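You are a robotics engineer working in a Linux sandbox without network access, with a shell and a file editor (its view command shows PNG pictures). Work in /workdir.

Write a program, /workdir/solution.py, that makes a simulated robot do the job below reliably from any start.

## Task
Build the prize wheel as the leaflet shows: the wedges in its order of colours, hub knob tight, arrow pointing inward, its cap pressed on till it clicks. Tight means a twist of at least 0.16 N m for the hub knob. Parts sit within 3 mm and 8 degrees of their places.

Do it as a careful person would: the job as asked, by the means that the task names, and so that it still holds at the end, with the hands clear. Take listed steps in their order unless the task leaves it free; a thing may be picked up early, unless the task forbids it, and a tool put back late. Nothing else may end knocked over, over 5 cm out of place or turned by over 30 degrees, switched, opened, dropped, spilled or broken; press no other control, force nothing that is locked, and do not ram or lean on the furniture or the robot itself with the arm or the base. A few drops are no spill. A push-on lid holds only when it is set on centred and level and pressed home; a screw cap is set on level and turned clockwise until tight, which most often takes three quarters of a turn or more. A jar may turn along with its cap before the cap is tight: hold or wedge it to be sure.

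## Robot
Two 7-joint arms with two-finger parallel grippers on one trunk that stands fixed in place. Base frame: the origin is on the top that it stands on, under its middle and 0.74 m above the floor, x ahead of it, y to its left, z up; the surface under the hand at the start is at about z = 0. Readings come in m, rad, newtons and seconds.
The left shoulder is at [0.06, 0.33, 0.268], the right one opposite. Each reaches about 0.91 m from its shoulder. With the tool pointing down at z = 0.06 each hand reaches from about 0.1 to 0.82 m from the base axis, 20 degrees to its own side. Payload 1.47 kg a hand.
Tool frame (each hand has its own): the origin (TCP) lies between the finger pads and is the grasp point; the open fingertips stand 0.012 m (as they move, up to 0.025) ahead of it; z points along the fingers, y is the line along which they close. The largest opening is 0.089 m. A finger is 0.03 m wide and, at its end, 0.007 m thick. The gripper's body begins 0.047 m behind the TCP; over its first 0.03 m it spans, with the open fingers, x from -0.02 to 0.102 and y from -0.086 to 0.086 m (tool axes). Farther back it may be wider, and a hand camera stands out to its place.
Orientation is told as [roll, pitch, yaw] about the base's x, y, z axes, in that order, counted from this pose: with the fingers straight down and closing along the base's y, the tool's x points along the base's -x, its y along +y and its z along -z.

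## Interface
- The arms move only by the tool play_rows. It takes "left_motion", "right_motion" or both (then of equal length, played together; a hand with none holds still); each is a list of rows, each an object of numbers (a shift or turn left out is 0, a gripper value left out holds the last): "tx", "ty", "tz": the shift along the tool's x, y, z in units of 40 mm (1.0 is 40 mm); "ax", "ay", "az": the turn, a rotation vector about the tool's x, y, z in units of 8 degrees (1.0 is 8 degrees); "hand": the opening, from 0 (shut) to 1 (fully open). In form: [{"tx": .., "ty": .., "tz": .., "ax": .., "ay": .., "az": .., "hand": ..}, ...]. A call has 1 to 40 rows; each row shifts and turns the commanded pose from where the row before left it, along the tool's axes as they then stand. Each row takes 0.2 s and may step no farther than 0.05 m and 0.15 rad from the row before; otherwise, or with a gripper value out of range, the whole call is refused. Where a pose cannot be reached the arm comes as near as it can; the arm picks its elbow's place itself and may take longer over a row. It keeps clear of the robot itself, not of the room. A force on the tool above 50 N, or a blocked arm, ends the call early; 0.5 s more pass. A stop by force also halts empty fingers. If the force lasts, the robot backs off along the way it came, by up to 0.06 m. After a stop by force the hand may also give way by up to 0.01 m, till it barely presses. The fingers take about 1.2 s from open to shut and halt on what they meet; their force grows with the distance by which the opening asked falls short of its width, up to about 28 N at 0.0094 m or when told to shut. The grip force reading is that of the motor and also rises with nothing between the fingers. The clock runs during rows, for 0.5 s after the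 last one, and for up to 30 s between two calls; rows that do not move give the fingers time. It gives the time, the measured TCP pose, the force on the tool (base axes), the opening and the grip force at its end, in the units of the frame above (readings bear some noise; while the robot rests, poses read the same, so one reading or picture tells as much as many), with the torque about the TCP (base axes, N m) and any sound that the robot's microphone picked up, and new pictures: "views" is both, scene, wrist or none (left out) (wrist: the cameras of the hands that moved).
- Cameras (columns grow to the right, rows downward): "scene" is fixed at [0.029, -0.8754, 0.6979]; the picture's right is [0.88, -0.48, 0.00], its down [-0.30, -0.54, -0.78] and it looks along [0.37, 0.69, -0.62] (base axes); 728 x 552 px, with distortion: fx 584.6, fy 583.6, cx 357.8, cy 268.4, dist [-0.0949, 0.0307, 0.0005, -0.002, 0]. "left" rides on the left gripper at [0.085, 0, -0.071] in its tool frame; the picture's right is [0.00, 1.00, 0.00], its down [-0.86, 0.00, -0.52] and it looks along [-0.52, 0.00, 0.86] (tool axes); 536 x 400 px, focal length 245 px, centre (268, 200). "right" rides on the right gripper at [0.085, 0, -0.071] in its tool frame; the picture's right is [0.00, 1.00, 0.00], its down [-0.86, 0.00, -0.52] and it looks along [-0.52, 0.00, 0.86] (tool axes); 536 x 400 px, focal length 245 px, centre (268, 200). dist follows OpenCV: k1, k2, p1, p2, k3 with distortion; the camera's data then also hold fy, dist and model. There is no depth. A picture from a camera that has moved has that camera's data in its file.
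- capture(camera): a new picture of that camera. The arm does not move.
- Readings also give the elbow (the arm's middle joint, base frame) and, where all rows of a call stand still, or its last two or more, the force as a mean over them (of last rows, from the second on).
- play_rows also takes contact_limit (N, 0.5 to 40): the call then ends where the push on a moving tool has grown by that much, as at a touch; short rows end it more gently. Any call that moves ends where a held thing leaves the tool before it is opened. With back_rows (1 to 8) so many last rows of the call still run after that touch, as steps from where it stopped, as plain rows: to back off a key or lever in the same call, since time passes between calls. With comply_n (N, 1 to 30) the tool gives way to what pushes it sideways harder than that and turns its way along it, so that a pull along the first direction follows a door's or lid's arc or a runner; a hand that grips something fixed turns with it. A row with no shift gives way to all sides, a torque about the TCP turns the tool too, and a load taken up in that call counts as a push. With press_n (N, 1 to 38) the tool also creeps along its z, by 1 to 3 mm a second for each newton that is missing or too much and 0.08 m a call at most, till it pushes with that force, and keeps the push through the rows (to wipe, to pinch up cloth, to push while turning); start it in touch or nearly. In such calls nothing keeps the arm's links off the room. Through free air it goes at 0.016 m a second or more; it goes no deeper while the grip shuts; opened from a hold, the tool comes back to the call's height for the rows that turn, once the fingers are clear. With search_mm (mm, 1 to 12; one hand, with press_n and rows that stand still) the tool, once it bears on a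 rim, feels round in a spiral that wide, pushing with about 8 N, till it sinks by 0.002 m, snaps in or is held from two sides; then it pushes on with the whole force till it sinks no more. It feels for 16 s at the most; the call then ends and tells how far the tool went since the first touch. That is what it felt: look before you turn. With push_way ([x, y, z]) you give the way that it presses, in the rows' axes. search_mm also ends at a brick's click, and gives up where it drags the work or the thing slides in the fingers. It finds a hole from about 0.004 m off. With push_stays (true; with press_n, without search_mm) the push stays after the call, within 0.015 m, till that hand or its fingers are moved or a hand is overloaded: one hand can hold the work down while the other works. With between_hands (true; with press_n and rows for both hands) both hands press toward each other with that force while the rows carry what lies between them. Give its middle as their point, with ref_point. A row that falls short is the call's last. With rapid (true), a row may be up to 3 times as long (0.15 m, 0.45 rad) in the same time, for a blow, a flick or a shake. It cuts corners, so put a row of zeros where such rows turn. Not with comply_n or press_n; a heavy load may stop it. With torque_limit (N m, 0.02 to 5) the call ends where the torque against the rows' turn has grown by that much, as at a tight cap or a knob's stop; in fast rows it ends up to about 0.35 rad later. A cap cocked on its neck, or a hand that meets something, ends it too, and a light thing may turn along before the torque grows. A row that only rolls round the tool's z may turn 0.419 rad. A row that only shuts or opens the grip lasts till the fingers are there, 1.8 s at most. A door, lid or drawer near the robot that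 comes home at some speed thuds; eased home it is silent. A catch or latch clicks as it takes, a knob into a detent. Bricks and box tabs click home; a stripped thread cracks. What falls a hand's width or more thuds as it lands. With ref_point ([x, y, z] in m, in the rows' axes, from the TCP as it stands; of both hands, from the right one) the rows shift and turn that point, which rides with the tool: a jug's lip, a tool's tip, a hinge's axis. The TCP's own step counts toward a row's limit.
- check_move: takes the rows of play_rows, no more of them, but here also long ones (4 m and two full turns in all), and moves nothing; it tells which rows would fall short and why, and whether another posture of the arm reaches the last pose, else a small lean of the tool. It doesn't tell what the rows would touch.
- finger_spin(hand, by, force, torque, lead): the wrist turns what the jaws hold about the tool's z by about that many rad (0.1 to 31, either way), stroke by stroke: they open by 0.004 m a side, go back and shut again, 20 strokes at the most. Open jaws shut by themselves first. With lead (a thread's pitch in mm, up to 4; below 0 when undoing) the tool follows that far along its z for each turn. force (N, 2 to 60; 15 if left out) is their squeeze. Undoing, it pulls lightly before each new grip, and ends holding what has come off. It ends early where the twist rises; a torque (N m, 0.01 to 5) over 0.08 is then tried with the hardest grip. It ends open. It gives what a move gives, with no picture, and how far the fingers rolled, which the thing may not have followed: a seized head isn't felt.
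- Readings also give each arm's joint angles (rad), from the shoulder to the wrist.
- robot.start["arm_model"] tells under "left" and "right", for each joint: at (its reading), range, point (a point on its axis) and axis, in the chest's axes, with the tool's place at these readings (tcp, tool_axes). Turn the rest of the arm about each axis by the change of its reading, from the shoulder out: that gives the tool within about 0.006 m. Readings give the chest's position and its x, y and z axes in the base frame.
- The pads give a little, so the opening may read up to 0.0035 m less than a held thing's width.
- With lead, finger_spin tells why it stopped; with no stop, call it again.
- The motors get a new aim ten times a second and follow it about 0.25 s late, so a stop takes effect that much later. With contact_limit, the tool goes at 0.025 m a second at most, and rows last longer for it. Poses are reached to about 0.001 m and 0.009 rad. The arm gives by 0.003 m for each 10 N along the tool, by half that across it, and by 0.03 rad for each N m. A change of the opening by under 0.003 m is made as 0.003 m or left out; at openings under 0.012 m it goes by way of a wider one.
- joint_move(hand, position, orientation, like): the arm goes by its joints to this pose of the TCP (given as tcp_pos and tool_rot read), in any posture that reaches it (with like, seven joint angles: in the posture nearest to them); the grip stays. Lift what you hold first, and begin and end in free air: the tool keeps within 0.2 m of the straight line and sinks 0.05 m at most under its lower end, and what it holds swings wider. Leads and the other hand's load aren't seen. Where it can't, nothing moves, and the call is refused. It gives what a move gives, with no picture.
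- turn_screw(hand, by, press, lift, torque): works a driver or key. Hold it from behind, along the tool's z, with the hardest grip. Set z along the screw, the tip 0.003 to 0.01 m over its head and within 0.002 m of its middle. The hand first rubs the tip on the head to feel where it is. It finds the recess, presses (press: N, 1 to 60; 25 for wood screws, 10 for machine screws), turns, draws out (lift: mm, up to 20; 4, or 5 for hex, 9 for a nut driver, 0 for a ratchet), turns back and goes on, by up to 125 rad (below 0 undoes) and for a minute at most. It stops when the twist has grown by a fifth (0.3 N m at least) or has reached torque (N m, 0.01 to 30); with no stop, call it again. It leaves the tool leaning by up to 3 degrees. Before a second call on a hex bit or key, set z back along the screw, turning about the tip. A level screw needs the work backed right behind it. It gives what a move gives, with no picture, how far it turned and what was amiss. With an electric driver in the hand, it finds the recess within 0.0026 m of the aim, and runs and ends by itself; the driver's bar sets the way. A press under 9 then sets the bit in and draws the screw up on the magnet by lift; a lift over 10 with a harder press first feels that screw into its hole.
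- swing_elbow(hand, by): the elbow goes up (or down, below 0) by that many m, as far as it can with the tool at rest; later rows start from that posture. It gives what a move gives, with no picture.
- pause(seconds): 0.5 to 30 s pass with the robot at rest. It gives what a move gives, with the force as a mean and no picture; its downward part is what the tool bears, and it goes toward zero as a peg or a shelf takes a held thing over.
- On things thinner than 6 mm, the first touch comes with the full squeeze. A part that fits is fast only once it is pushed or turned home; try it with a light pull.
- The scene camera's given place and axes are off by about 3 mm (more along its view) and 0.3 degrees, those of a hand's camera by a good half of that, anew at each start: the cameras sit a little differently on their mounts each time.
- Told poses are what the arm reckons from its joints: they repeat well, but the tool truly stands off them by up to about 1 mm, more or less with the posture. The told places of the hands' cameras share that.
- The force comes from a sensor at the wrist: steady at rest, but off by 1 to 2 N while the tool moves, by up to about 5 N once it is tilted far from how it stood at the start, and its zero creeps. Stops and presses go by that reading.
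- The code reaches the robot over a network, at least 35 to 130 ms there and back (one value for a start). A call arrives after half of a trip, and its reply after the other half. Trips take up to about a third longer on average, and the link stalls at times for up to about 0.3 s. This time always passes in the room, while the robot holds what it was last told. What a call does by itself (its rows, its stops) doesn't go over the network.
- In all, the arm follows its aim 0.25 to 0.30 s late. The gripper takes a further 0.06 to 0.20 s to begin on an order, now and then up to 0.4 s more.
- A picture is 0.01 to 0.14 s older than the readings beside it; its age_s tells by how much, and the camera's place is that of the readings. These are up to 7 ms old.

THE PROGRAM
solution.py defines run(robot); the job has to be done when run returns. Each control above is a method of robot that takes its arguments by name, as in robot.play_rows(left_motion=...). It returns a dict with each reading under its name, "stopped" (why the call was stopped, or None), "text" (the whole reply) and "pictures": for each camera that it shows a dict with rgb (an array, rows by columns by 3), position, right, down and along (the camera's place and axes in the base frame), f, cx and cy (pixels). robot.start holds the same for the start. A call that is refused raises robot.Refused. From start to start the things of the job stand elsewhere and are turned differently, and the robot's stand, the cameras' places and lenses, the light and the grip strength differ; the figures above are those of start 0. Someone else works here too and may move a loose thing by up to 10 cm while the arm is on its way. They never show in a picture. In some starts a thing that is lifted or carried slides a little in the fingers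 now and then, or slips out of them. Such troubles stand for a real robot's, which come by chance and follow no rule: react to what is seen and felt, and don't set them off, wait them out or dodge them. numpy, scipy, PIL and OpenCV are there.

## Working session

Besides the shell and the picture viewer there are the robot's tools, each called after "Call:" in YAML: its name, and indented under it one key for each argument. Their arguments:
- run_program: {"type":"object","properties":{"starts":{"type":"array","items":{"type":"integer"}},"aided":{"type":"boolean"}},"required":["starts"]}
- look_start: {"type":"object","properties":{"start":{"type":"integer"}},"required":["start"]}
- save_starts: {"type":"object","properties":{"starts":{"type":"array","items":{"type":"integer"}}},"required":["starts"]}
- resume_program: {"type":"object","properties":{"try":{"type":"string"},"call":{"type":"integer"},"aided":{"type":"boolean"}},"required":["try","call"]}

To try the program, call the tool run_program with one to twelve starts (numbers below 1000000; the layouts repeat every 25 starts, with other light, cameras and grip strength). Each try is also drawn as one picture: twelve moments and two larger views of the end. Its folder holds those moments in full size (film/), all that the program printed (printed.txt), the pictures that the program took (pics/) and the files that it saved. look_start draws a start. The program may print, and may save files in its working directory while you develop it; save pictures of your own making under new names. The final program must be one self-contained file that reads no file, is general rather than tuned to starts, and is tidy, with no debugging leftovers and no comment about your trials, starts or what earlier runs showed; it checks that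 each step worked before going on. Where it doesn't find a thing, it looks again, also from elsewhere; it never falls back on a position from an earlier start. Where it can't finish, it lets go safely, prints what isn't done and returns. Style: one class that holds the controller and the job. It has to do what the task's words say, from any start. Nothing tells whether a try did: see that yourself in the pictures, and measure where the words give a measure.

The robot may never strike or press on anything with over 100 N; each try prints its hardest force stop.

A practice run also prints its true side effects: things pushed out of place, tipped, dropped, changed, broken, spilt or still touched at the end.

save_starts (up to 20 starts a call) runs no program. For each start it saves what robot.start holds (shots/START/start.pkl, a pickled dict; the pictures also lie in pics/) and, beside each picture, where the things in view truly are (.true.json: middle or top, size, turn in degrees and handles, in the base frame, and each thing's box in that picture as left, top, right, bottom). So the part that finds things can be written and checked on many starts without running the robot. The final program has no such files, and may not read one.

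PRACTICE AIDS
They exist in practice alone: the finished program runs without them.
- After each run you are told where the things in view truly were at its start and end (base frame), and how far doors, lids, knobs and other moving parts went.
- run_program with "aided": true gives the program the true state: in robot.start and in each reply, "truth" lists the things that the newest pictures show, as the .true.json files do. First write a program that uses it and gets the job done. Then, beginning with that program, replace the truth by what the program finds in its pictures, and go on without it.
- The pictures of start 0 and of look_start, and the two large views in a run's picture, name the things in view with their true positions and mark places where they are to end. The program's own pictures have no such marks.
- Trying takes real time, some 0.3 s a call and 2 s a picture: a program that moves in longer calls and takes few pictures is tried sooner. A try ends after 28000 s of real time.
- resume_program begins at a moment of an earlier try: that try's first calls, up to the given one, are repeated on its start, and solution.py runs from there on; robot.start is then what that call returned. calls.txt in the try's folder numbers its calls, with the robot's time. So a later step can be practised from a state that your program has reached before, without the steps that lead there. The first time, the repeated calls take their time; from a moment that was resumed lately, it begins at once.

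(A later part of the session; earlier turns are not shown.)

View /workdir/tmp/a.png

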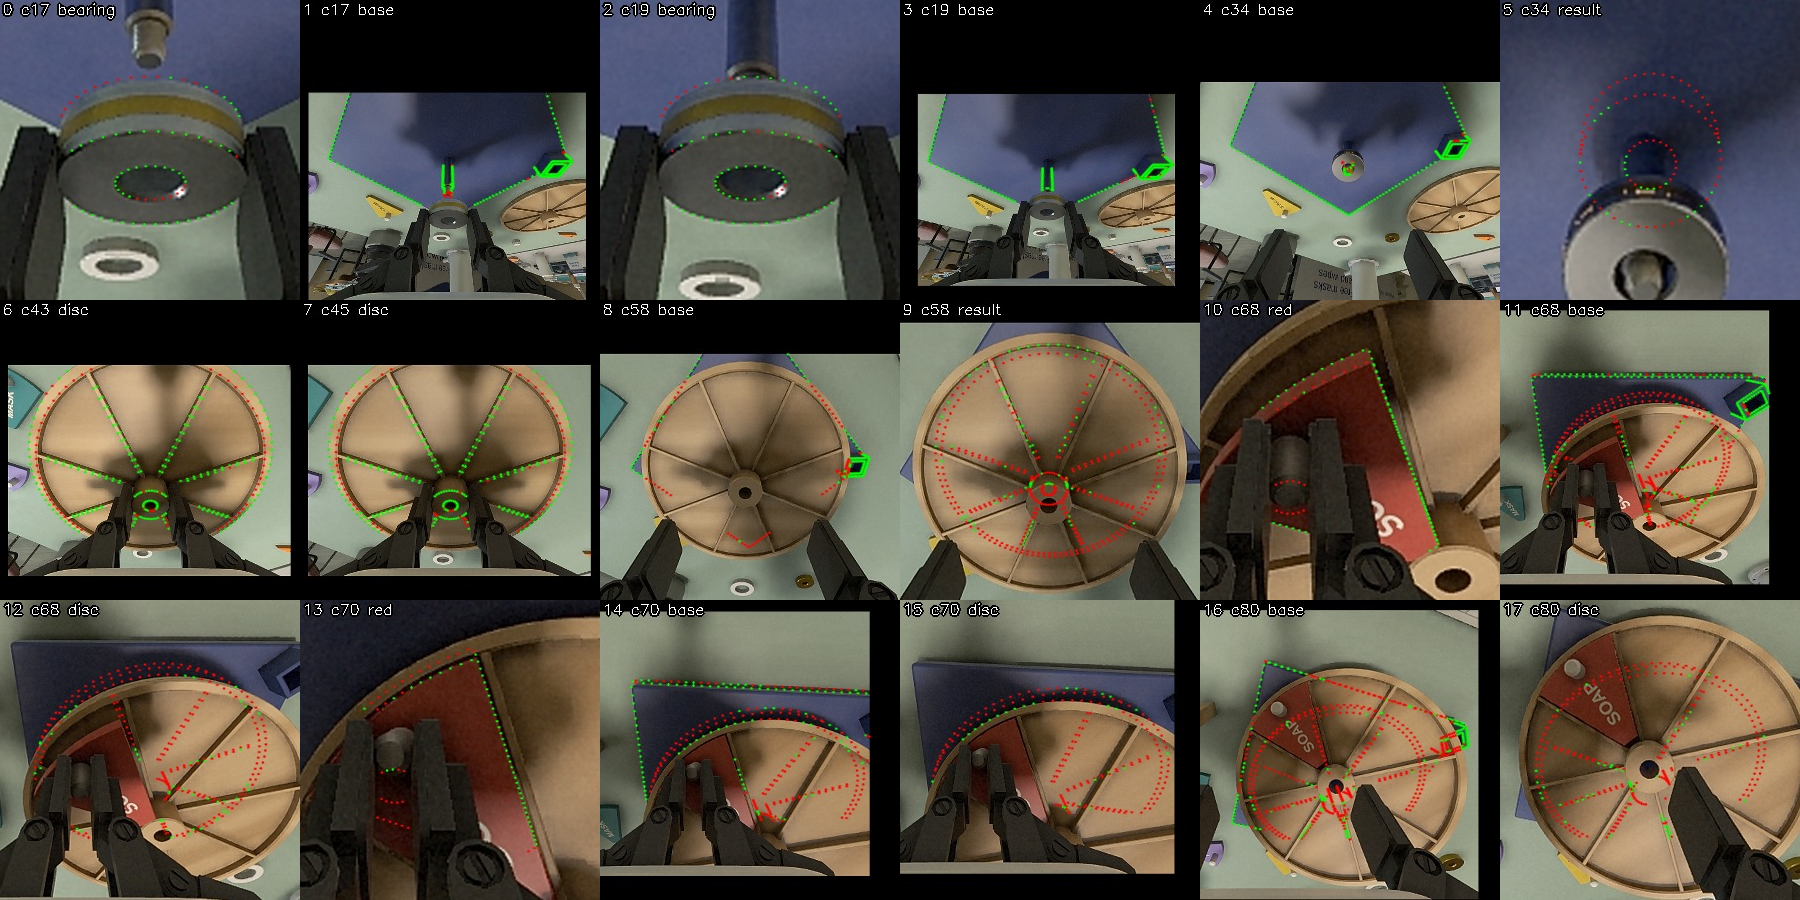

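```bash
cd /workdir && wc -l src/*.py && cat src/head.py src/geo.py src/kin.py
```

```text
  205 src/ctl.py
  192 src/geo.py
   36 src/head.py
  260 src/job.py
  133 src/kin.py
   50 src/leaf.py
   92 src/parts.py
  155 src/see.py
   65 src/survey.py
 1188 total
"""Builds the prize wheel with two arms, guided by the cameras on the hands."""
import heapq

import cv2
import numpy as np
from numpy.linalg import inv, norm
from scipy.spatial.transform import Rotation

X, Y, Z = np.eye(3)
HANDS = ("left", "right")
DOWN = np.diag([-1.0, 1.0, -1.0])
LENS = np.array([[0, -0.85588, -0.51718, 0.085], [1, 0, 0, 0], [0, -0.51718, 0.85588, -0.071], [0, 0, 0, 1]])
WIDEST = 0.0888
CARRY_HEIGHT = 0.095
FAINT_EDGE = 2.0
OPPONENT_COLOURS = np.array([[0.33, 0.9, -0.45], [0.34, -0.9, -0.45], [0.33, 0, 0.9]], np.float32)
OFF_TABLE = 0.075
TABLE_TINT = np.array([-0.12, -0.08])

# Colours as ranges of hue (degrees), saturation and log brightness against the table.
COLOURS = {
    "blue": ((86, 140), (0.15, 9), (-9, 9)),
    "purple": ((45, 88), (0.18, 9), (-9, 9)),
    "red": ((-30, 20), (0.25, 9), (-9, 9)),
    "orange": ((-72, -32), (0.38, 9), (-9, 9)),
    "wood": ((-85, -35), (0.13, 0.6), (-9, 9)),
    "yellow": ((-100, -66), (0.25, 9), (-9, 9)),
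    "brass": ((-105, -50), (0.12, 9), (-9, 9)),
    "teal": ((150, 195), (0.18, 9), (-9, 9)),
    "white": ((0, 360), (0, 0.09), (-0.6, 9)),
    "steel": ((0, 360), (0, 0.25), (-9, 9)),
    "black": ((0, 360), (0, 0.2), (-9, -0.3)),
    "print": ((0, 360), (0.2, 9), (-9, 9)),
}


def turn(axis, angle):
    """Rotation matrices about one axis, for one angle or an array of them."""
    return Rotation.from_rotvec(np.multiply.outer(angle, np.asarray(axis, float))).as_matrix()


def frame(position=(0, 0, 0), yaw=0.0, axes=None):
    T = np.eye(4)
    T[:3, :3] = turn(Z, yaw) if axes is None else axes
    T[:3, 3] = position
    return T


def apply(T, points):
    return np.asarray(points, float) @ T[:3, :3].T + T[:3, 3]


def yaw_of(T):
    return np.arctan2(T[1, 0], T[0, 0])


def wrap(angle, period=2 * np.pi):
    return (angle + period / 2) % period - period / 2


def circle(radius, centre=(0, 0), count=48):
    a = np.arange(count) * 2 * np.pi / count
    return np.c_[np.cos(a), np.sin(a)] * radius + centre


def square(side, centre=(0, 0), yaw=0.0):
    a = yaw + np.pi / 4 + np.arange(4) * np.pi / 2
    return np.c_[np.cos(a), np.sin(a)] * side / np.sqrt(2) + centre


def line(start, end, face_a, face_b, step):
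    """Samples of the edge between two faces, as rows of point, tangent and both normals."""
    start, end = np.asarray(start, float), np.asarray(end, float)
    length = norm(end - start)
    count = max(1, int(length / step))
    share = (np.arange(count) + 0.5) / count
    rest = np.r_[(end - start) / length, face_a, face_b]
    return np.c_[start + np.outer(share, end - start), np.tile(rest, (count, 1))]


def prism(outline, low, high, step=0.002, foot=True, sides=True, holes=()):
    """An upright convex solid: the edges that a camera may see, and its corners."""
    edges = []
    for ring, outer in [(outline, True)] + [(hole[::-1], False) for hole in holes]:
        ahead = np.roll(ring, -1, axis=0)
        normals = np.cross(np.c_[ahead - ring, np.zeros(len(ring))], Z)
        normals /= norm(normals, axis=1)[:, None]
        for a, b, n, before in zip(ring, ahead, normals, np.roll(normals, 1, axis=0)):
            edges.append(line([*a, high], [*b, high], n, Z, step))
            if outer and foot:
                edges.append(line([*a, low], [*b, low], n, -Z, step))
            if outer and sides:
                edges.append(line([*a, low + 0.001], [*a, high - 0.001], n, before, step))
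    corners = np.vstack([np.c_[outline, np.full(len(outline), z)] for z in (low, high)])
    return np.vstack(edges), corners


def project(view, points):
    """Pixel positions of points in the base frame; far outside for those behind the camera."""
    local = (np.asarray(points, float) - view["pose"][:3, 3]) @ view["pose"][:3, :3]
    depth = np.maximum(local[..., 2], 1e-4)
    x, y = local[..., 0] / depth, local[..., 1] / depth
    k1, k2, p1, p2, k3 = view["dist"]
    if k1:
        r = np.minimum(x * x + y * y, 2.0)
        gain = 1 + r * (k1 + r * (k2 + r * k3))
        x, y = (x * gain + 2 * p1 * x * y + p2 * (r + 2 * x * x),
                y * gain + 2 * p2 * x * y + p1 * (r + 2 * y * y))
    return np.clip(np.stack([x, y], -1) * view["focal"] + view["centre"], -2e3, 2e3)


def unproject(view, pixels, height):
    """Where the rays through these pixels meet a level plane; NaN where they do not."""
    K = np.diag([*view["focal"], 1.0])
    K[:2, 2] = view["centre"]
    flat = cv2.undistortPoints(np.asarray(pixels, float).reshape(-1, 1, 2), K, view["dist"])
    rays = np.c_[flat[:, 0], np.ones(len(flat))] @ view["pose"][:3, :3].T
    eye = view["pose"][:3, 3]
    return eye + rays * ((height - eye[2]) / np.where(rays[:, 2] < -0.05, rays[:, 2], np.nan))[:, None]


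def sample(image, pixels):
    """Bilinear values at an array of pixel positions; zero outside the image."""
    flat = np.asarray(pixels, np.float32).reshape(-1, 2)
    padded = np.resize(flat, (-(-len(flat) // 1024), 1024, 2))
    values = cv2.remap(image, padded, None, cv2.INTER_LINEAR)
    return values.reshape(-1, *image.shape[2:])[:len(flat)].reshape(pixels.shape[:-1] + image.shape[2:])


def paint(mask, view, corners, value=1):
    hull = cv2.convexHull(np.round(project(view, corners)).astype(np.int32))
    cv2.fillConvexPoly(mask, hull, value)


def visible_edges(model, T, view, hidden=None):
    """The edge samples of a model at pose T that this view shows."""
    eye = apply(inv(T), view["pose"][:3, 3])
    mask = view["hidden"].copy() if hidden is None else view["hidden"] | hidden
    found = []
    for edges, corners in model[::-1]:
        sight = eye - edges[:, :3]
        front_a = np.sum(sight * edges[:, 6:9], 1) > 0
        front_b = np.sum(sight * edges[:, 9:12], 1) > 0
        seen = edges[(front_a != front_b) | (front_a & (edges[:, 11] > 0.5))]
        if len(seen):
            free = 1 - cv2.dilate(mask, np.ones((5, 5), np.uint8))
            found.append(seen[sample(free, project(view, apply(T, seen[:, :3]))) > 0])
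        if len(corners):
            paint(mask, view, apply(T, corners))
    return np.vstack(found) if found else np.zeros((0, 12))


def edge_normals(view, T, edges):
    """Pixel positions of edge samples and the unit normals of the edges there."""
    uv = project(view, apply(T, edges[:, :3]))
    along = project(view, apply(T, edges[:, :3] + 1e-4 * edges[:, 3:6])) - uv
    along /= norm(along, axis=1)[:, None] + 1e-12
    return uv, along[:, ::-1] * [1, -1]


def trace(view, uv, normal, reach):
    """Signed distance along each normal to the clearest colour step nearby, and its strength."""
    steps = np.arange(-reach - 0.5, reach + 0.6, 0.5)
    spots = uv[:, None] + steps[None, :, None] * normal[:, None]
    along = normal[:, None, ::-1] * [1, -1]
    slope = sum(sample(view["du"], spots + k * along) * normal[:, None, :1]
                + sample(view["dv"], spots + k * along) * normal[:, None, 1:] for k in (-1, 0, 1))
    strength = norm(slope, axis=2) / 3
    left, mid, right = strength[:, :-2], strength[:, 1:-1], strength[:, 2:]
    merit = np.where((mid > left) & (mid >= right), mid, 0) * np.exp(-0.7 * (steps[1:-1] / reach) ** 2)
    rows, best = np.arange(len(uv)), merit.argmax(1)
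    a, b, c = left[rows, best], mid[rows, best], right[rows, best]
    offset = steps[1:-1][best] + 0.25 * np.clip((a - c) / np.minimum(a - 2 * b + c, -1e-6), -1, 1)
    return offset, np.where(merit[rows, best] > 0, b, 0)


def nudged(T, change):
    """T shifted and turned about its own origin, by a change given in its own axes."""
    return T @ frame(change[:3], axes=Rotation.from_rotvec(change[3:]).as_matrix())


def refine(model, T, views, spread, reaches=(4, 3, 2, 2), hidden=None):
    """Fit a model's edges to the pictures, held near T by a spread for each of its six freedoms.

    Gives the pose and the share of the visible edges that the pictures confirm.
    """
    spread, change, support = np.asarray(spread, float), np.zeros(6), 0.0
    for reach in reaches:
        now, rows = nudged(T, change), []
        for view in views:
            edges = visible_edges(model, now, view, hidden)
            if len(edges):
                uv, normal = edge_normals(view, now, edges)
                slopes = [np.sum((project(view, apply(nudged(T, change + 1e-5 * unit), edges[:, :3]))
                                  - uv) * normal, 1) / 1e-5 for unit in np.eye(6)]
                rows.append(np.c_[np.transpose(slopes), np.transpose(trace(view, uv, normal, reach))])
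        if sum(map(len, rows)) < 8:
            return T, 0.0
        rows = np.vstack(rows)
        J, offset, strength = rows[:, :6] * spread, rows[:, 6], rows[:, 7]
        trust, step = np.clip((strength - FAINT_EDGE) / 6, 0, 1), np.zeros(6)
        for scale in np.array([1, 0.6, 0.4, 0.3, 0.25, 0.25]) * reach:
            weight = trust / (1 + ((offset - J @ step) / scale) ** 2) ** 2
            step = np.linalg.solve((J.T * weight) @ J + np.eye(6), (J.T * weight) @ offset - change / spread)
        change = change + step * spread
        support = np.mean((np.abs(offset - J @ step) < 0.9) & (strength > FAINT_EDGE))
    return nudged(T, change), support


def search(model, T, views, radius, turns=(0.0,), hidden=None):
    """The pose on a grid of shifts and turns round T whose edges lie best on those of the pictures."""
    pixel = min(norm(view["pose"][:3, 3] - T[:3, 3]) / view["focal"][0] for view in views)
    ticks = np.linspace(-radius, radius, 2 * int(np.clip(radius / (1.5 * pixel), 1, 12)) + 1)
    shifts = np.stack(np.meshgrid(ticks, ticks, [0.0]), -1).reshape(-1, 3) @ T[:3, :3].T
    best = (-1.0, T)
    for angle in turns:
        turned, total, count = T @ frame(yaw=angle), np.zeros(len(shifts)), 10
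        for view in views:
            edges = visible_edges(model, turned, view, hidden)
            edges = edges[::len(edges) // 100 + 1]
            if len(edges):
                normal = edge_normals(view, turned, edges)[1]
                uv = project(view, apply(turned, edges[:, :3]) + shifts[:, None])
                slope = norm(sample(view["du"], uv) * normal[:, :1] + sample(view["dv"], uv) * normal[:, 1:], axis=2)
                total, count = total + np.sum(slope / (slope + 8), 1), count + len(edges)
        if total.max() / count > best[0]:
            best = (total.max() / count, frame(shifts[total.argmax()]) @ turned)
    return best[1]
def fingertip(opening):
    """How far the fingertips stand ahead of the TCP at this opening."""
    return np.sqrt(0.055 ** 2 - (opening / 2 - 0.0089) ** 2) - 0.03


def arm_geometry(model, chest):
    """An arm's links as they lie with all its joints at zero."""
    R, shift, points, axes = np.eye(3), np.array(chest, float), [], []
    for axis, point, angle in zip(np.array(model["axis"]), np.array(model["point"]), model["at"]):
        points.append(R @ point + shift)
        axes.append(R @ axis)
        back = turn(axis / norm(axis), -angle)
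        shift, R = shift + R @ (point - back @ point), R @ back
    links = np.diff([points[1], points[3], points[4], R @ model["tcp"] + shift], axis=0) * [1, 0, 1]
    return {"shoulder": points[1], "links": links, "sign": np.round(np.sum(axes, 1)),
            "limits": np.array(model["range"])}


def forward(arm, postures):
    """For rows of joint angles: the tool's poses, and balls (centre, radius) that enclose the links."""
    q, (upper, fore, hand) = np.atleast_2d(postures) * arm["sign"], arm["links"]
    A = turn(Z, q[:, 0]) @ turn(Y, q[:, 1]) @ turn(Z, q[:, 2])
    B = A @ turn(Y, q[:, 3])
    C = B @ turn(Z, q[:, 4]) @ turn(Y, q[:, 5])
    elbow = arm["shoulder"] + A @ upper
    wrist = elbow + B @ fore
    tool = np.tile(np.eye(4), (len(q), 1, 1))
    tool[:, :3, :3], tool[:, :3, 3] = C @ turn(Z, q[:, 6] + np.pi), wrist + C @ hand
    centres = [arm["shoulder"] + A @ (upper * [0, 0, share]) for share in (0.4, 0.7)] + [elbow]
    centres += [elbow + B @ (fore * [1, 0, share]) for share in (0.2, 0.45, 0.7)]
    centres += [wrist, wrist + C @ (hand * X)]
    radii = np.tile([0.075, 0.06, 0.085, 0.055, 0.055, 0.06, 0.06, 0.06], (len(q), 1))
    return tool, np.dstack([np.stack(centres, 1), radii])


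def inverse(arm, poses, count=90):
    """Joint angles for these tool poses, for many places of the elbow, and the pose that each is for."""
    upper, fore, hand = arm["links"]
    index = np.repeat(np.arange(len(poses)), count)
    roll = np.tile(np.linspace(0, 2 * np.pi, count, endpoint=False), len(poses))
    x, y, z, tcp = np.moveaxis(poses[index, :3], -1, 0)
    x6 = np.cos(roll)[:, None] * x + np.sin(roll)[:, None] * y
    wrist = tcp - hand[2] * z - hand[0] * x6 - arm["shoulder"]
    with np.errstate(invalid="ignore"):
        q4 = np.arccos((np.sum(wrist ** 2, 1) - upper @ upper - fore @ fore) / (2 * norm(upper) * norm(fore)))
        q4 += np.arctan2(upper[0], upper[2]) - np.arctan2(fore[0], fore[2])
        across = upper[0] * np.cos(q4) - upper[2] * np.sin(q4) + fore[0]
        along = upper[0] * np.sin(q4) + upper[2] * np.cos(q4) + fore[2]
        a, b = np.sum(wrist * x6, 1), np.sum(wrist * z, 1)
        q6 = np.arctan2(-a, b) - np.arccos(along / np.hypot(a, b))
    z5 = np.cos(q6)[:, None] * z - np.sin(q6)[:, None] * x6
    x5 = np.cross(np.cross(z, x6), z5)
    x4 = (wrist - along[:, None] * z5) / across[:, None]
    y4 = np.cross(z5, x4)
    z3 = np.cos(q4)[:, None] * z5 - np.sin(q4)[:, None] * x4
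    q = np.c_[np.arctan2(z3[:, 1], z3[:, 0]), np.arccos(np.clip(z3[:, 2], -1, 1)),
              np.arctan2(y4[:, 2], -np.cross(y4, z3)[:, 2]), q4,
              np.arctan2(np.sum(x5 * y4, 1), np.sum(x5 * x4, 1)), q6, np.pi - roll]
    q = np.vstack([q, q * [1, -1, 1, 1, 1, 1, 1] + [np.pi, 0, np.pi, 0, 0, 0, 0]]) * arm["sign"]
    centre = arm["limits"].mean(1)
    q = wrap(q - centre) + centre
    usable = joint_margin(arm, q).min(1) > 0.06
    return np.tile(index, 2)[usable], q[usable]


def joint_margin(arm, postures):
    return np.minimum(postures - arm["limits"][:, 0], arm["limits"][:, 1] - postures)


def hand_balls(opening, load=()):
    """Balls in the tool's frame that enclose the hand, its camera, and a part given by its corners."""
    balls = [(0, 0, -0.2, 0.048), (0, 0, -0.15, 0.048), (0, 0, -0.1, 0.045), (-0.04, 0, -0.15, 0.035),
             (0.055, 0, -0.11, 0.025)] + [(0.082, y, -0.069, 0.022) for y in (-0.045, -0.015, 0.015, 0.045)]
    for side in (1, -1):
        tip, y = fingertip(opening), side * opening / 2
        balls += [(0, side * 0.03, -0.075, 0.028), (0, y + side * 0.018, tip - 0.066, 0.022)]
        balls += [(x, y + side * radius, tip - back, radius)
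                  for x in (-0.01, 0, 0.01) for back, radius in ((0.004, 0.004), (0.016, 0.005), (0.032, 0.006))]
    return np.array(balls + [(*corner, 0) for corner in load])


def carried(poses, balls):
    """Balls given in the tool's frame, at each of these poses."""
    centres = np.einsum("nij,mj->nmi", poses[:, :3, :3], balls[:, :3]) + poses[:, None, :3, 3]
    return np.dstack([centres, np.tile(balls[:, 3], (len(poses), 1))])


def bounds(corners, T=np.eye(4), slant=-Z):
    """Ten planes that enclose these corners at pose T, as rows of outward normal and offset."""
    normals = np.vstack([np.c_[circle(1, count=8), np.zeros(8)], Z, slant]) @ T[:3, :3].T
    return np.c_[normals, (apply(T, corners) @ normals.T).max(0)]


def pillar(centre, radius, low, high):
    return prism(circle(radius, centre[:2], 16), low, high, 1)[1]


def gap_to_solids(balls, solids):
    """For each set of balls, its least distance from the solids, each given by its planes."""
    centres, gap = balls[..., :3].reshape(-1, 3).T, np.ones(balls.shape[0] * balls.shape[1])
    for planes in solids:
        gap = np.minimum(gap, (planes[:, :3] @ centres - planes[:, 3:]).max(0))
    return (gap.reshape(balls.shape[:2]) - balls[..., 3]).min(1)


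def gap_to_balls(balls, others):
    """For each set of balls, its least distance from the others."""
    distance = norm(balls[:, :, None, :3] - others[..., None, :, :3], axis=-1)
    return (distance - balls[:, :, None, 3] - others[..., None, :, 3]).min((1, 2))


def strain(gap, wanted):
    """A cost that is nil with the wanted room, grows as it shrinks, and is endless without any."""
    return np.where(gap > 0, 3 * np.maximum(1 - gap / wanted, 0) ** 2, np.inf)


def ranked(costs):
    return np.argsort(costs)[:np.isfinite(costs).sum()]


def between(start, goal, step=0.04):
    """Postures on the even way from one to another."""
    return np.linspace(start, goal, int(np.abs((goal - start) * [1, 1, 1, 1, 0.6, 0.6, 0.3]).max() / step) + 3)


def other(hand):
    return HANDS[hand == "left"]


def box(low, high):
    return np.stack(np.meshgrid(*zip(low, high)), -1).reshape(-1, 3)
```

```bash
cd /workdir && cat src/parts.py src/see.py src/leaf.py
```

```text
def washer(outer, inner, height):
    return [prism(circle(outer), 0, height, holes=[circle(inner, count=24)])]


def base_model():
    socket = prism(square(0.025, SOCKET[:2, 3], np.pi / 4), BASE_TOP, SOCKET_TOP, 0.0017, foot=False,
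                   holes=[square(0.0168, SOCKET[:2, 3], np.pi / 4)])
    return [prism(square(0.24), 0, BASE_TOP, 0.007), socket,
            prism(circle(0.006, count=24), 0.03, 0.0715, foot=False),
            prism(circle(0.004, count=24), 0.0715, STUD_TOP, foot=False)]


def disc_model():
    ribs = [line(spoke @ [0.022, side * 0.00125, 0.0113], spoke @ [0.097, side * 0.00125, 0.0113],
                 spoke @ Y * side, Z, 0.006)
            for spoke in turn(Z, (np.arange(8) + 0.5) * np.pi / 4) for side in (1, -1)]
    return [prism(circle(0.1078, count=96), 0, 0.012, 0.01, holes=[circle(0.1026, count=96)]),
            (np.vstack(ribs), np.zeros((0, 3))),
            prism(circle(0.017), 0.01, 0.03, foot=False, holes=[circle(0.0062, count=24)])]


def wedge_model():
    """A wedge, with its origin under the peg and its x pointing away from the wheel's middle."""
    arc = np.linspace(-1, 1, 13) * (np.pi / 8 - np.arcsin(0.0021 / 0.101))
    outline = np.vstack([[0.0204, -0.0062], np.c_[np.cos(arc), np.sin(arc)] * 0.101, [0.0204, 0.0062]])
    return [prism(outline - [PEG_RADIUS, 0], 0, 0.007, 0.0023),
            prism(circle(0.006, count=24), 0.007, 0.026, foot=False)]


def arrow_model():
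    """The arrow, with its origin under the hole and its x toward the tip."""
    half = np.array([[-0.01, -0.01], [0.0095, -0.01], [0.05, -0.001]])
    return [prism(np.vstack([half, half[::-1] * [1, -1]]), 0, 0.01, 0.0017, holes=[square(0.009)])]


def finger_model():
    """Edges of the fully open fingers in the tool's frame."""
    tip, edges = fingertip(WIDEST), []
    for ends in ([[0.011, 0, -0.00135], [-0.011, 0, -0.00135]], [[-0.0146, 0, -0.004], [-0.0146, 0, -0.03]],
                 [[0.0135, 0.002, 0], [0.0135, 0.0055, 0]], [[0.015, 0.00734, -0.002], [0.015, 0.00734, -0.012]],
                 [[0.015, 0.00826, -0.017], [0.015, 0.00826, -0.035]]):
        edges += [line(*(np.add(ends, [0, WIDEST / 2, tip]) * [1, side, 1]), Z, -Z, 0.0008) for side in (1, -1)]
    return [(np.vstack(edges), np.zeros((0, 3)))]


def leaflet_points(spots):
    """Points on the leaning leaflet, from metres to the left of its middle and shares of its height."""
    left, share = np.moveaxis(np.asarray(spots, float), -1, 0)
    return np.stack([0.15 * share, left, 0.003 + 0.262 * share], -1)


def leaflet_model():
    corners = leaflet_points([(0.21, 0), (-0.21, 0), (-0.21, 1), (0.21, 1)])
    edges = [line(a, b, Z, -Z, 0.009) for a, b in zip(corners, np.roll(corners, -1, axis=0))]
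    return [(np.vstack(edges), np.vstack([corners, corners * [1.3, 1, 0]]))]


BASE_TOP, SOCKET_TOP, STUD_TOP, PEG_RADIUS = 0.018, 0.04, 0.083, 0.0878
SOCKET = frame([0.1, 0.1, 0], -0.75 * np.pi)
POCKET_FLOOR = 0.005
WEDGES = ("red", "purple", "yellow", "teal")

# For each kind of part: its model, its colour, and the turn after which it looks the same.
SHAPES = {
    "base": (base_model(), "blue", np.pi / 2),
    "bearing": (washer(0.019, 0.007, 0.012), "steel", 0),
    "disc": (disc_model(), "wood", np.pi / 4),
    **{colour: (wedge_model(), colour, 2 * np.pi) for colour in WEDGES},
    "ring": (washer(0.029, 0.018, 0.011), "white", 0),
    "spacer": (washer(0.021, 0.0065, 0.01), "brass", 0),
    "knob": ([prism(circle(0.012), 0, 0.0135), prism(circle(0.0175), 0.0135, 0.0237)], "black", 0),
    "post": ([prism(square(0.016), 0, 0.052, 0.0017), prism(square(0.008), 0.052, 0.073, 0.0013, foot=False)],
             "wood", np.pi / 2),
    "arrow": (arrow_model(), "orange", 2 * np.pi),
    "cap": ([prism(square(0.02), 0, 0.0165, 0.0013)], "white", np.pi / 2),
}

# For each kind of part: its width between the fingers, how high the fingertips stand, and the turn between grips.
GRIPS = {
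    "bearing": (0.038, 0.0025, 0), "disc": (0.034, 0.0145, 0), **dict.fromkeys(WEDGES, (0.012, 0.01, 0)),
    "ring": (0.058, 0.0022, 0), "spacer": (0.042, 0.0022, 0), "knob": (0.035, 0.012, 0),
    "post": (0.016, 0.032, np.pi / 2), "arrow": (0.02, 0.0022, np.pi), "cap": (0.02, 0.004, np.pi / 2),
}
LEAFLET, FINGERS = leaflet_model(), finger_model()
TABLE = np.array([[0, 0, 1.0, 0]])

# In the leaflet's frame: where the kit is laid out, and the wall and the room kept for the neighbours' things.
WORK_AREA = np.array([[-0.62, -0.61], [0.19, 0.66]])
SURROUNDINGS = [box((0.21, -3, -1), (2, 3, 3)), box((-0.7, -3, -1), (0.21, -0.68, 0.11)),
                box((-0.02, -3, -1), (0.21, -0.75, 0.28)), box((-0.02, 0.72, -1), (0.21, 3, 0.28))]


def tints(rgb):
    """Log red and log blue against green, and log brightness."""
    logs = np.log(cv2.GaussianBlur(rgb.astype(np.float32), (0, 0), 0.8) + 6)
    return np.dstack([logs[..., 0] - logs[..., 1], logs[..., 2] - logs[..., 1], logs.mean(2)])


def table_tint(rgb):
    """The green table's tint in a picture, which tells the camera's colour cast."""
    values = tints(rgb)[::4, ::4].reshape(-1, 3)
    values, tint = values[values[:, 2] > 3.8], np.array([-0.11, -0.13])
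    for width in (0.16, 0.12, 0.08, 0.06, 0.05, 0.04):
        weight = np.exp(-np.sum((values[:, :2] - tint) ** 2, 1) / (2 * width ** 2))
        tint = weight @ values[:, :2] / weight.sum()
    return tint


def prepare(picture, cast):
    """A picture's lens, its colours without the camera's cast, and its colour slopes."""
    values = tints(picture["rgb"])
    chroma = values[..., :2] - cast.astype(np.float32)
    off_table = norm(chroma - TABLE_TINT, axis=2)
    table = values[..., 2][off_table < 0.05]
    opponents = cv2.GaussianBlur(picture["rgb"].astype(np.float32), (0, 0), 0.6) @ OPPONENT_COLOURS
    return {"rgb": picture["rgb"], "dist": np.array(picture.get("dist", [0] * 5), float),
            "focal": np.array([picture["f"], picture.get("fy", picture["f"])]),
            "centre": np.array([picture["cx"], picture["cy"]]) - 0.5,
            "hue": np.degrees(np.arctan2(chroma[..., 1], chroma[..., 0])), "saturation": norm(chroma, axis=2),
            "off table": off_table, "light": values[..., 2] - (np.median(table) if len(table) > 500 else 4.8),
            "du": cv2.Sobel(opponents, -1, 1, 0, scale=1 / 8), "dv": cv2.Sobel(opponents, -1, 0, 1, scale=1 / 8),
            "hidden": np.zeros(off_table.shape, np.uint8)}


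def hide_fingers(view, opening):
    outline = ((0, 0), (0.008, 0), (0, 0.055), (0.012, 0.035), (0.02, 0.055))
    for side in (1, -1):
        paint(view["hidden"], view, apply(view["tool"], [[x, side * (opening / 2 + y), fingertip(opening) - z]
                                                         for x in (-0.016, 0.016) for y, z in outline]))
    view["hidden"][int(view["centre"][1] + 0.49 * view["focal"][1]):] = 1


def colour_mask(view, colour):
    (first, last), (palest, fullest), (darkest, lightest) = COLOURS[colour]
    mask = (((view["hue"] - first) % 360 <= last - first) & (palest <= view["saturation"])
            & (view["saturation"] < fullest) & (darkest < view["light"]) & (view["light"] < lightest))
    if colour == "brass":
        mask |= (view["light"] > 0.35) & (view["saturation"] < palest)
    return (mask & (view["off table"] > OFF_TABLE) & (view["hidden"] == 0)).astype(np.uint8)


def corners_of(model):
    return np.vstack([corners for _, corners in model])


def placed(model, T):
    """A model moved to a pose, to be fitted as one with others."""
    return [(np.c_[apply(T, edges[:, :3]), (edges[:, 3:].reshape(-1, 3) @ T[:3, :3].T).reshape(-1, 9)],
             apply(T, corners)) for edges, corners in model]


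def silhouette(model, T, view):
    mask = np.zeros_like(view["hidden"])
    for _, corners in model:
        if len(corners):
            paint(mask, view, apply(T, corners))
    return mask & (1 - view["hidden"])


def middle(mask):
    moments = cv2.moments(mask, True)
    return np.array([moments["m10"], moments["m01"]]) / max(moments["m00"], 1)


def blobs(mask):
    """The filled outlines of the patches in a mask, as masks of their own."""
    mask = cv2.morphologyEx(mask.astype(np.uint8), cv2.MORPH_OPEN, np.ones((3, 3), np.uint8))
    return [cv2.fillPoly(np.zeros_like(mask), [outline], 1)
            for outline in cv2.findContours(mask, cv2.RETR_CCOMP, cv2.CHAIN_APPROX_SIMPLE)[0]
            if cv2.contourArea(outline, True) < -25]


def overlap(a, b):
    return cv2.countNonZero(a & b) / max(cv2.countNonZero(a | b), 1)


def cover(kind, blob, view, level):
    """The pose of a part lying at this level whose silhouette covers a patch best, and how well."""
    model, _, period = SHAPES[kind]
    corners = corners_of(model)
    height = level + model[0][1][:, 2].max() / 2
    aim = unproject(view, middle(blob), height)[0]
    best = (0.0, None)
    if np.isnan(aim).any():
        return best
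    for yaw in np.linspace(0, period, int(period / 0.2) + 1, endpoint=False):
        T = frame([*aim[:2], level], yaw) @ frame([*-corners[:, :2].mean(0), 0])
        for _ in range(4 if kind in ("base", "disc") else 2):
            shape = silhouette(model, T, view)
            if not 0.25 < cv2.countNonZero(shape) / cv2.countNonZero(blob) < 4:
                break
            T = frame(np.nan_to_num(aim - unproject(view, middle(shape), height)[0])) @ T
        else:
            best = max(best, (overlap(silhouette(model, T, view), blob), T), key=lambda item: item[0])
        if best[1] is None and yaw > 0.3:
            break
    return best


def in_sight(view, points, distance):
    """Which of these points a view shows from nearby, with some free room round them."""
    around = points[:, None] + np.c_[circle(0.025, count=4), np.zeros(4)]
    return ((sample(1 - view["hidden"], project(view, around)) > 0).all(1)
            & (norm(points - view["pose"][:3, 3], axis=1) < distance))


def shown_share(model, T, view):
    """How much of a part the view would show."""
    corners = apply(T, corners_of(model))
    return sample(1 - view["hidden"], project(view, corners)).mean()


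def sightings(view, kinds, wanted, level=0.0):
    """Yield (kind, pose, score) for what looks like these kinds of part, at places that are wanted."""
    free = view["hidden"] == 0
    things = blobs((view["off table"] > OFF_TABLE) & free)
    for kind in kinds:
        model, colour, period = SHAPES[kind]
        mask = colour_mask(view, colour)
        patches = [blob for blob in things if cv2.countNonZero(blob & mask) > 0.3 * cv2.countNonZero(blob)]
        extra = [mask] + [(view["light"] < dark) & free for dark in (-0.5, -0.85, -1.2) if colour == "black"]
        for blob in [blob for layer in extra for blob in blobs(layer)]:
            if all(overlap(blob, seen) < 0.8 for seen in patches):
                patches.append(blob)
        for blob in patches:
            if not wanted(unproject(view, middle(blob), level)[0]):
                continue
            fit, T = cover(kind, blob, view, level)
            if fit < 0.45:
                continue
            outline = model[:1] if kind == "base" else model
            turns = np.linspace(-0.2, 0.2, 7) if period else [0.0]
            T = search(outline, T, [view], 0.007, np.linspace(-0.4, 0.4, 31) if kind == "disc" else turns)
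            T, support = refine(outline, T, [view], [0.004, 0.004, 0.0005, 1e-4, 1e-4, 0.1 if period else 1e-4], (3, 2, 2))
            shape = silhouette(model, T, view)
            tinted = cv2.countNonZero(shape & mask) / max(cv2.countNonZero(shape), 1)
            if shown_share(outline, T, view) > (0.45 if kind in ("base", "disc") else 0.8) and tinted > 0.2:
                yield kind, T, support * overlap(shape, blob) ** 0.5


def inside(part, another):
    """Whether the middle of one part lies within another's outline."""
    point = apply(inv(another["pose"]) @ part["pose"], SHAPES[part["kind"]][0][0][1].mean(0))
    outline = cv2.convexHull(SHAPES[another["kind"]][0][0][1][:, :2].astype(np.float32))
    return cv2.pointPolygonTest(outline, (float(point[0]), float(point[1])), True) > -0.008


def leaflet_match(poses, views):
    """How well the leaflet's blank paper, blue prints and surroundings agree with the pictures."""
    blank = [(u, s) for u in (0.195, 0.14, 0.11, -0.025, -0.06, -0.175, -0.195) for s in (0.06, 0.16, 0.26)]
    blank += [(u, 0.95) for u in np.linspace(-0.19, -0.01, 6)] + [(-0.18, 0.38), (-0.19, 0.5), (-0.14, 0.52)]
    printed = [(u - 0.1215, s + 0.155) for u in (-0.025, 0, 0.025) for s in (-0.08, 0, 0.08)]
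    printed += [(0.07, 0.13), (0.04, 0.12), (0.04, 0.22), (0.015, 0.17), (0.165, 0.73), (0.08, 0.65)]
    around = [(u, -0.04) for u in np.linspace(-0.2, 0.2, 9)]
    around += [(u, s) for u in (-0.228, 0.228) for s in np.linspace(0.05, 0.95, 7)]
    points = leaflet_points(blank + printed + around)
    points = np.einsum("nij,mj->nmi", poses[:, :3, :3], points) + poses[:, None, :3, 3]
    groups = np.repeat(np.eye(3), [len(blank), len(printed), len(around)], axis=0)
    total, count = 0.0, 4.0
    for view in views:
        layers = np.dstack([colour_mask(view, "white"), colour_mask(view, "print"), 1 - view["hidden"]])
        paper, ink, seen = np.moveaxis(sample(cv2.blur(layers.astype(np.float32), (3, 3)), project(view, points)), -1, 0)
        total = total + np.c_[paper @ groups[:, 0], ink @ groups[:, 1], (seen - paper) @ groups[:, 2]]
        count = count + seen @ groups
    return np.prod(total / count, axis=1) ** (1 / 3)


def find_leaflet(views, near):
    """The leaflet's pose, facing a place on the table, and how sure that is."""
    grid = np.mgrid[-1.3:1.31:0.06, 0.1:0.42:0.015, -0.2:0.21:0.015].reshape(3, -1).T
    for step in (1, 0.4, 0.15):
        poses = np.tile(np.eye(4), (len(grid), 1, 1))
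        poses[:, :3, :3] = turn(Z, grid[:, 0])
        poses[:, :2, 3] = near[:2] + np.einsum("nij,nj->ni", poses[:, :2, :2], grid[:, 1:])
        match = leaflet_match(poses, views)
        best = np.argsort(-match)[:6]
        finer = np.mgrid[-2:3, -2:3, -2:3].reshape(3, -1).T * [0.024, 0.006, 0.006] * step
        grid = (grid[best, None] + finer).reshape(-1, 3)
    T, support = refine(LEAFLET, poses[best[0]], views, [0.01, 0.01, 1e-4, 1e-4, 1e-4, 0.03], (8, 5, 3, 2))
    return T, match[best[0]] * support


def read_colours(views, leaflet):
    """The colours in the leaflet's view from above, clockwise from its upper left, and how clear they are."""
    angle, radius = np.meshgrid(np.pi * (0.75 - np.arange(8) / 4), [0.014, 0.018, 0.025], indexing="ij")
    spots = np.stack([-0.1215 - radius * np.cos(angle), 0.155 + radius * np.sin(angle) / 0.302], -1)
    shifts = np.mgrid[-4:5, -4:5].reshape(2, -1, 1, 1).transpose(1, 2, 3, 0) * [0.002, 0.002 / 0.302]
    best = (0.0, None)
    for view in views:
        masks = np.dstack([colour_mask({**view, "hidden": 0}, colour) for colour in WEDGES]).astype(np.float32)
        for shares in sample(masks, project(view, apply(leaflet, leaflet_points(spots + shifts)))).mean(2):
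            order = shares.argmax(1)
            if len(set(order[:4])) == 4 and (order[:4] == order[4:]).all() and shares.max(1).min() > best[0]:
                best = (shares.max(1).min(), [WEDGES[k] for k in order])
    return best[::-1]
```

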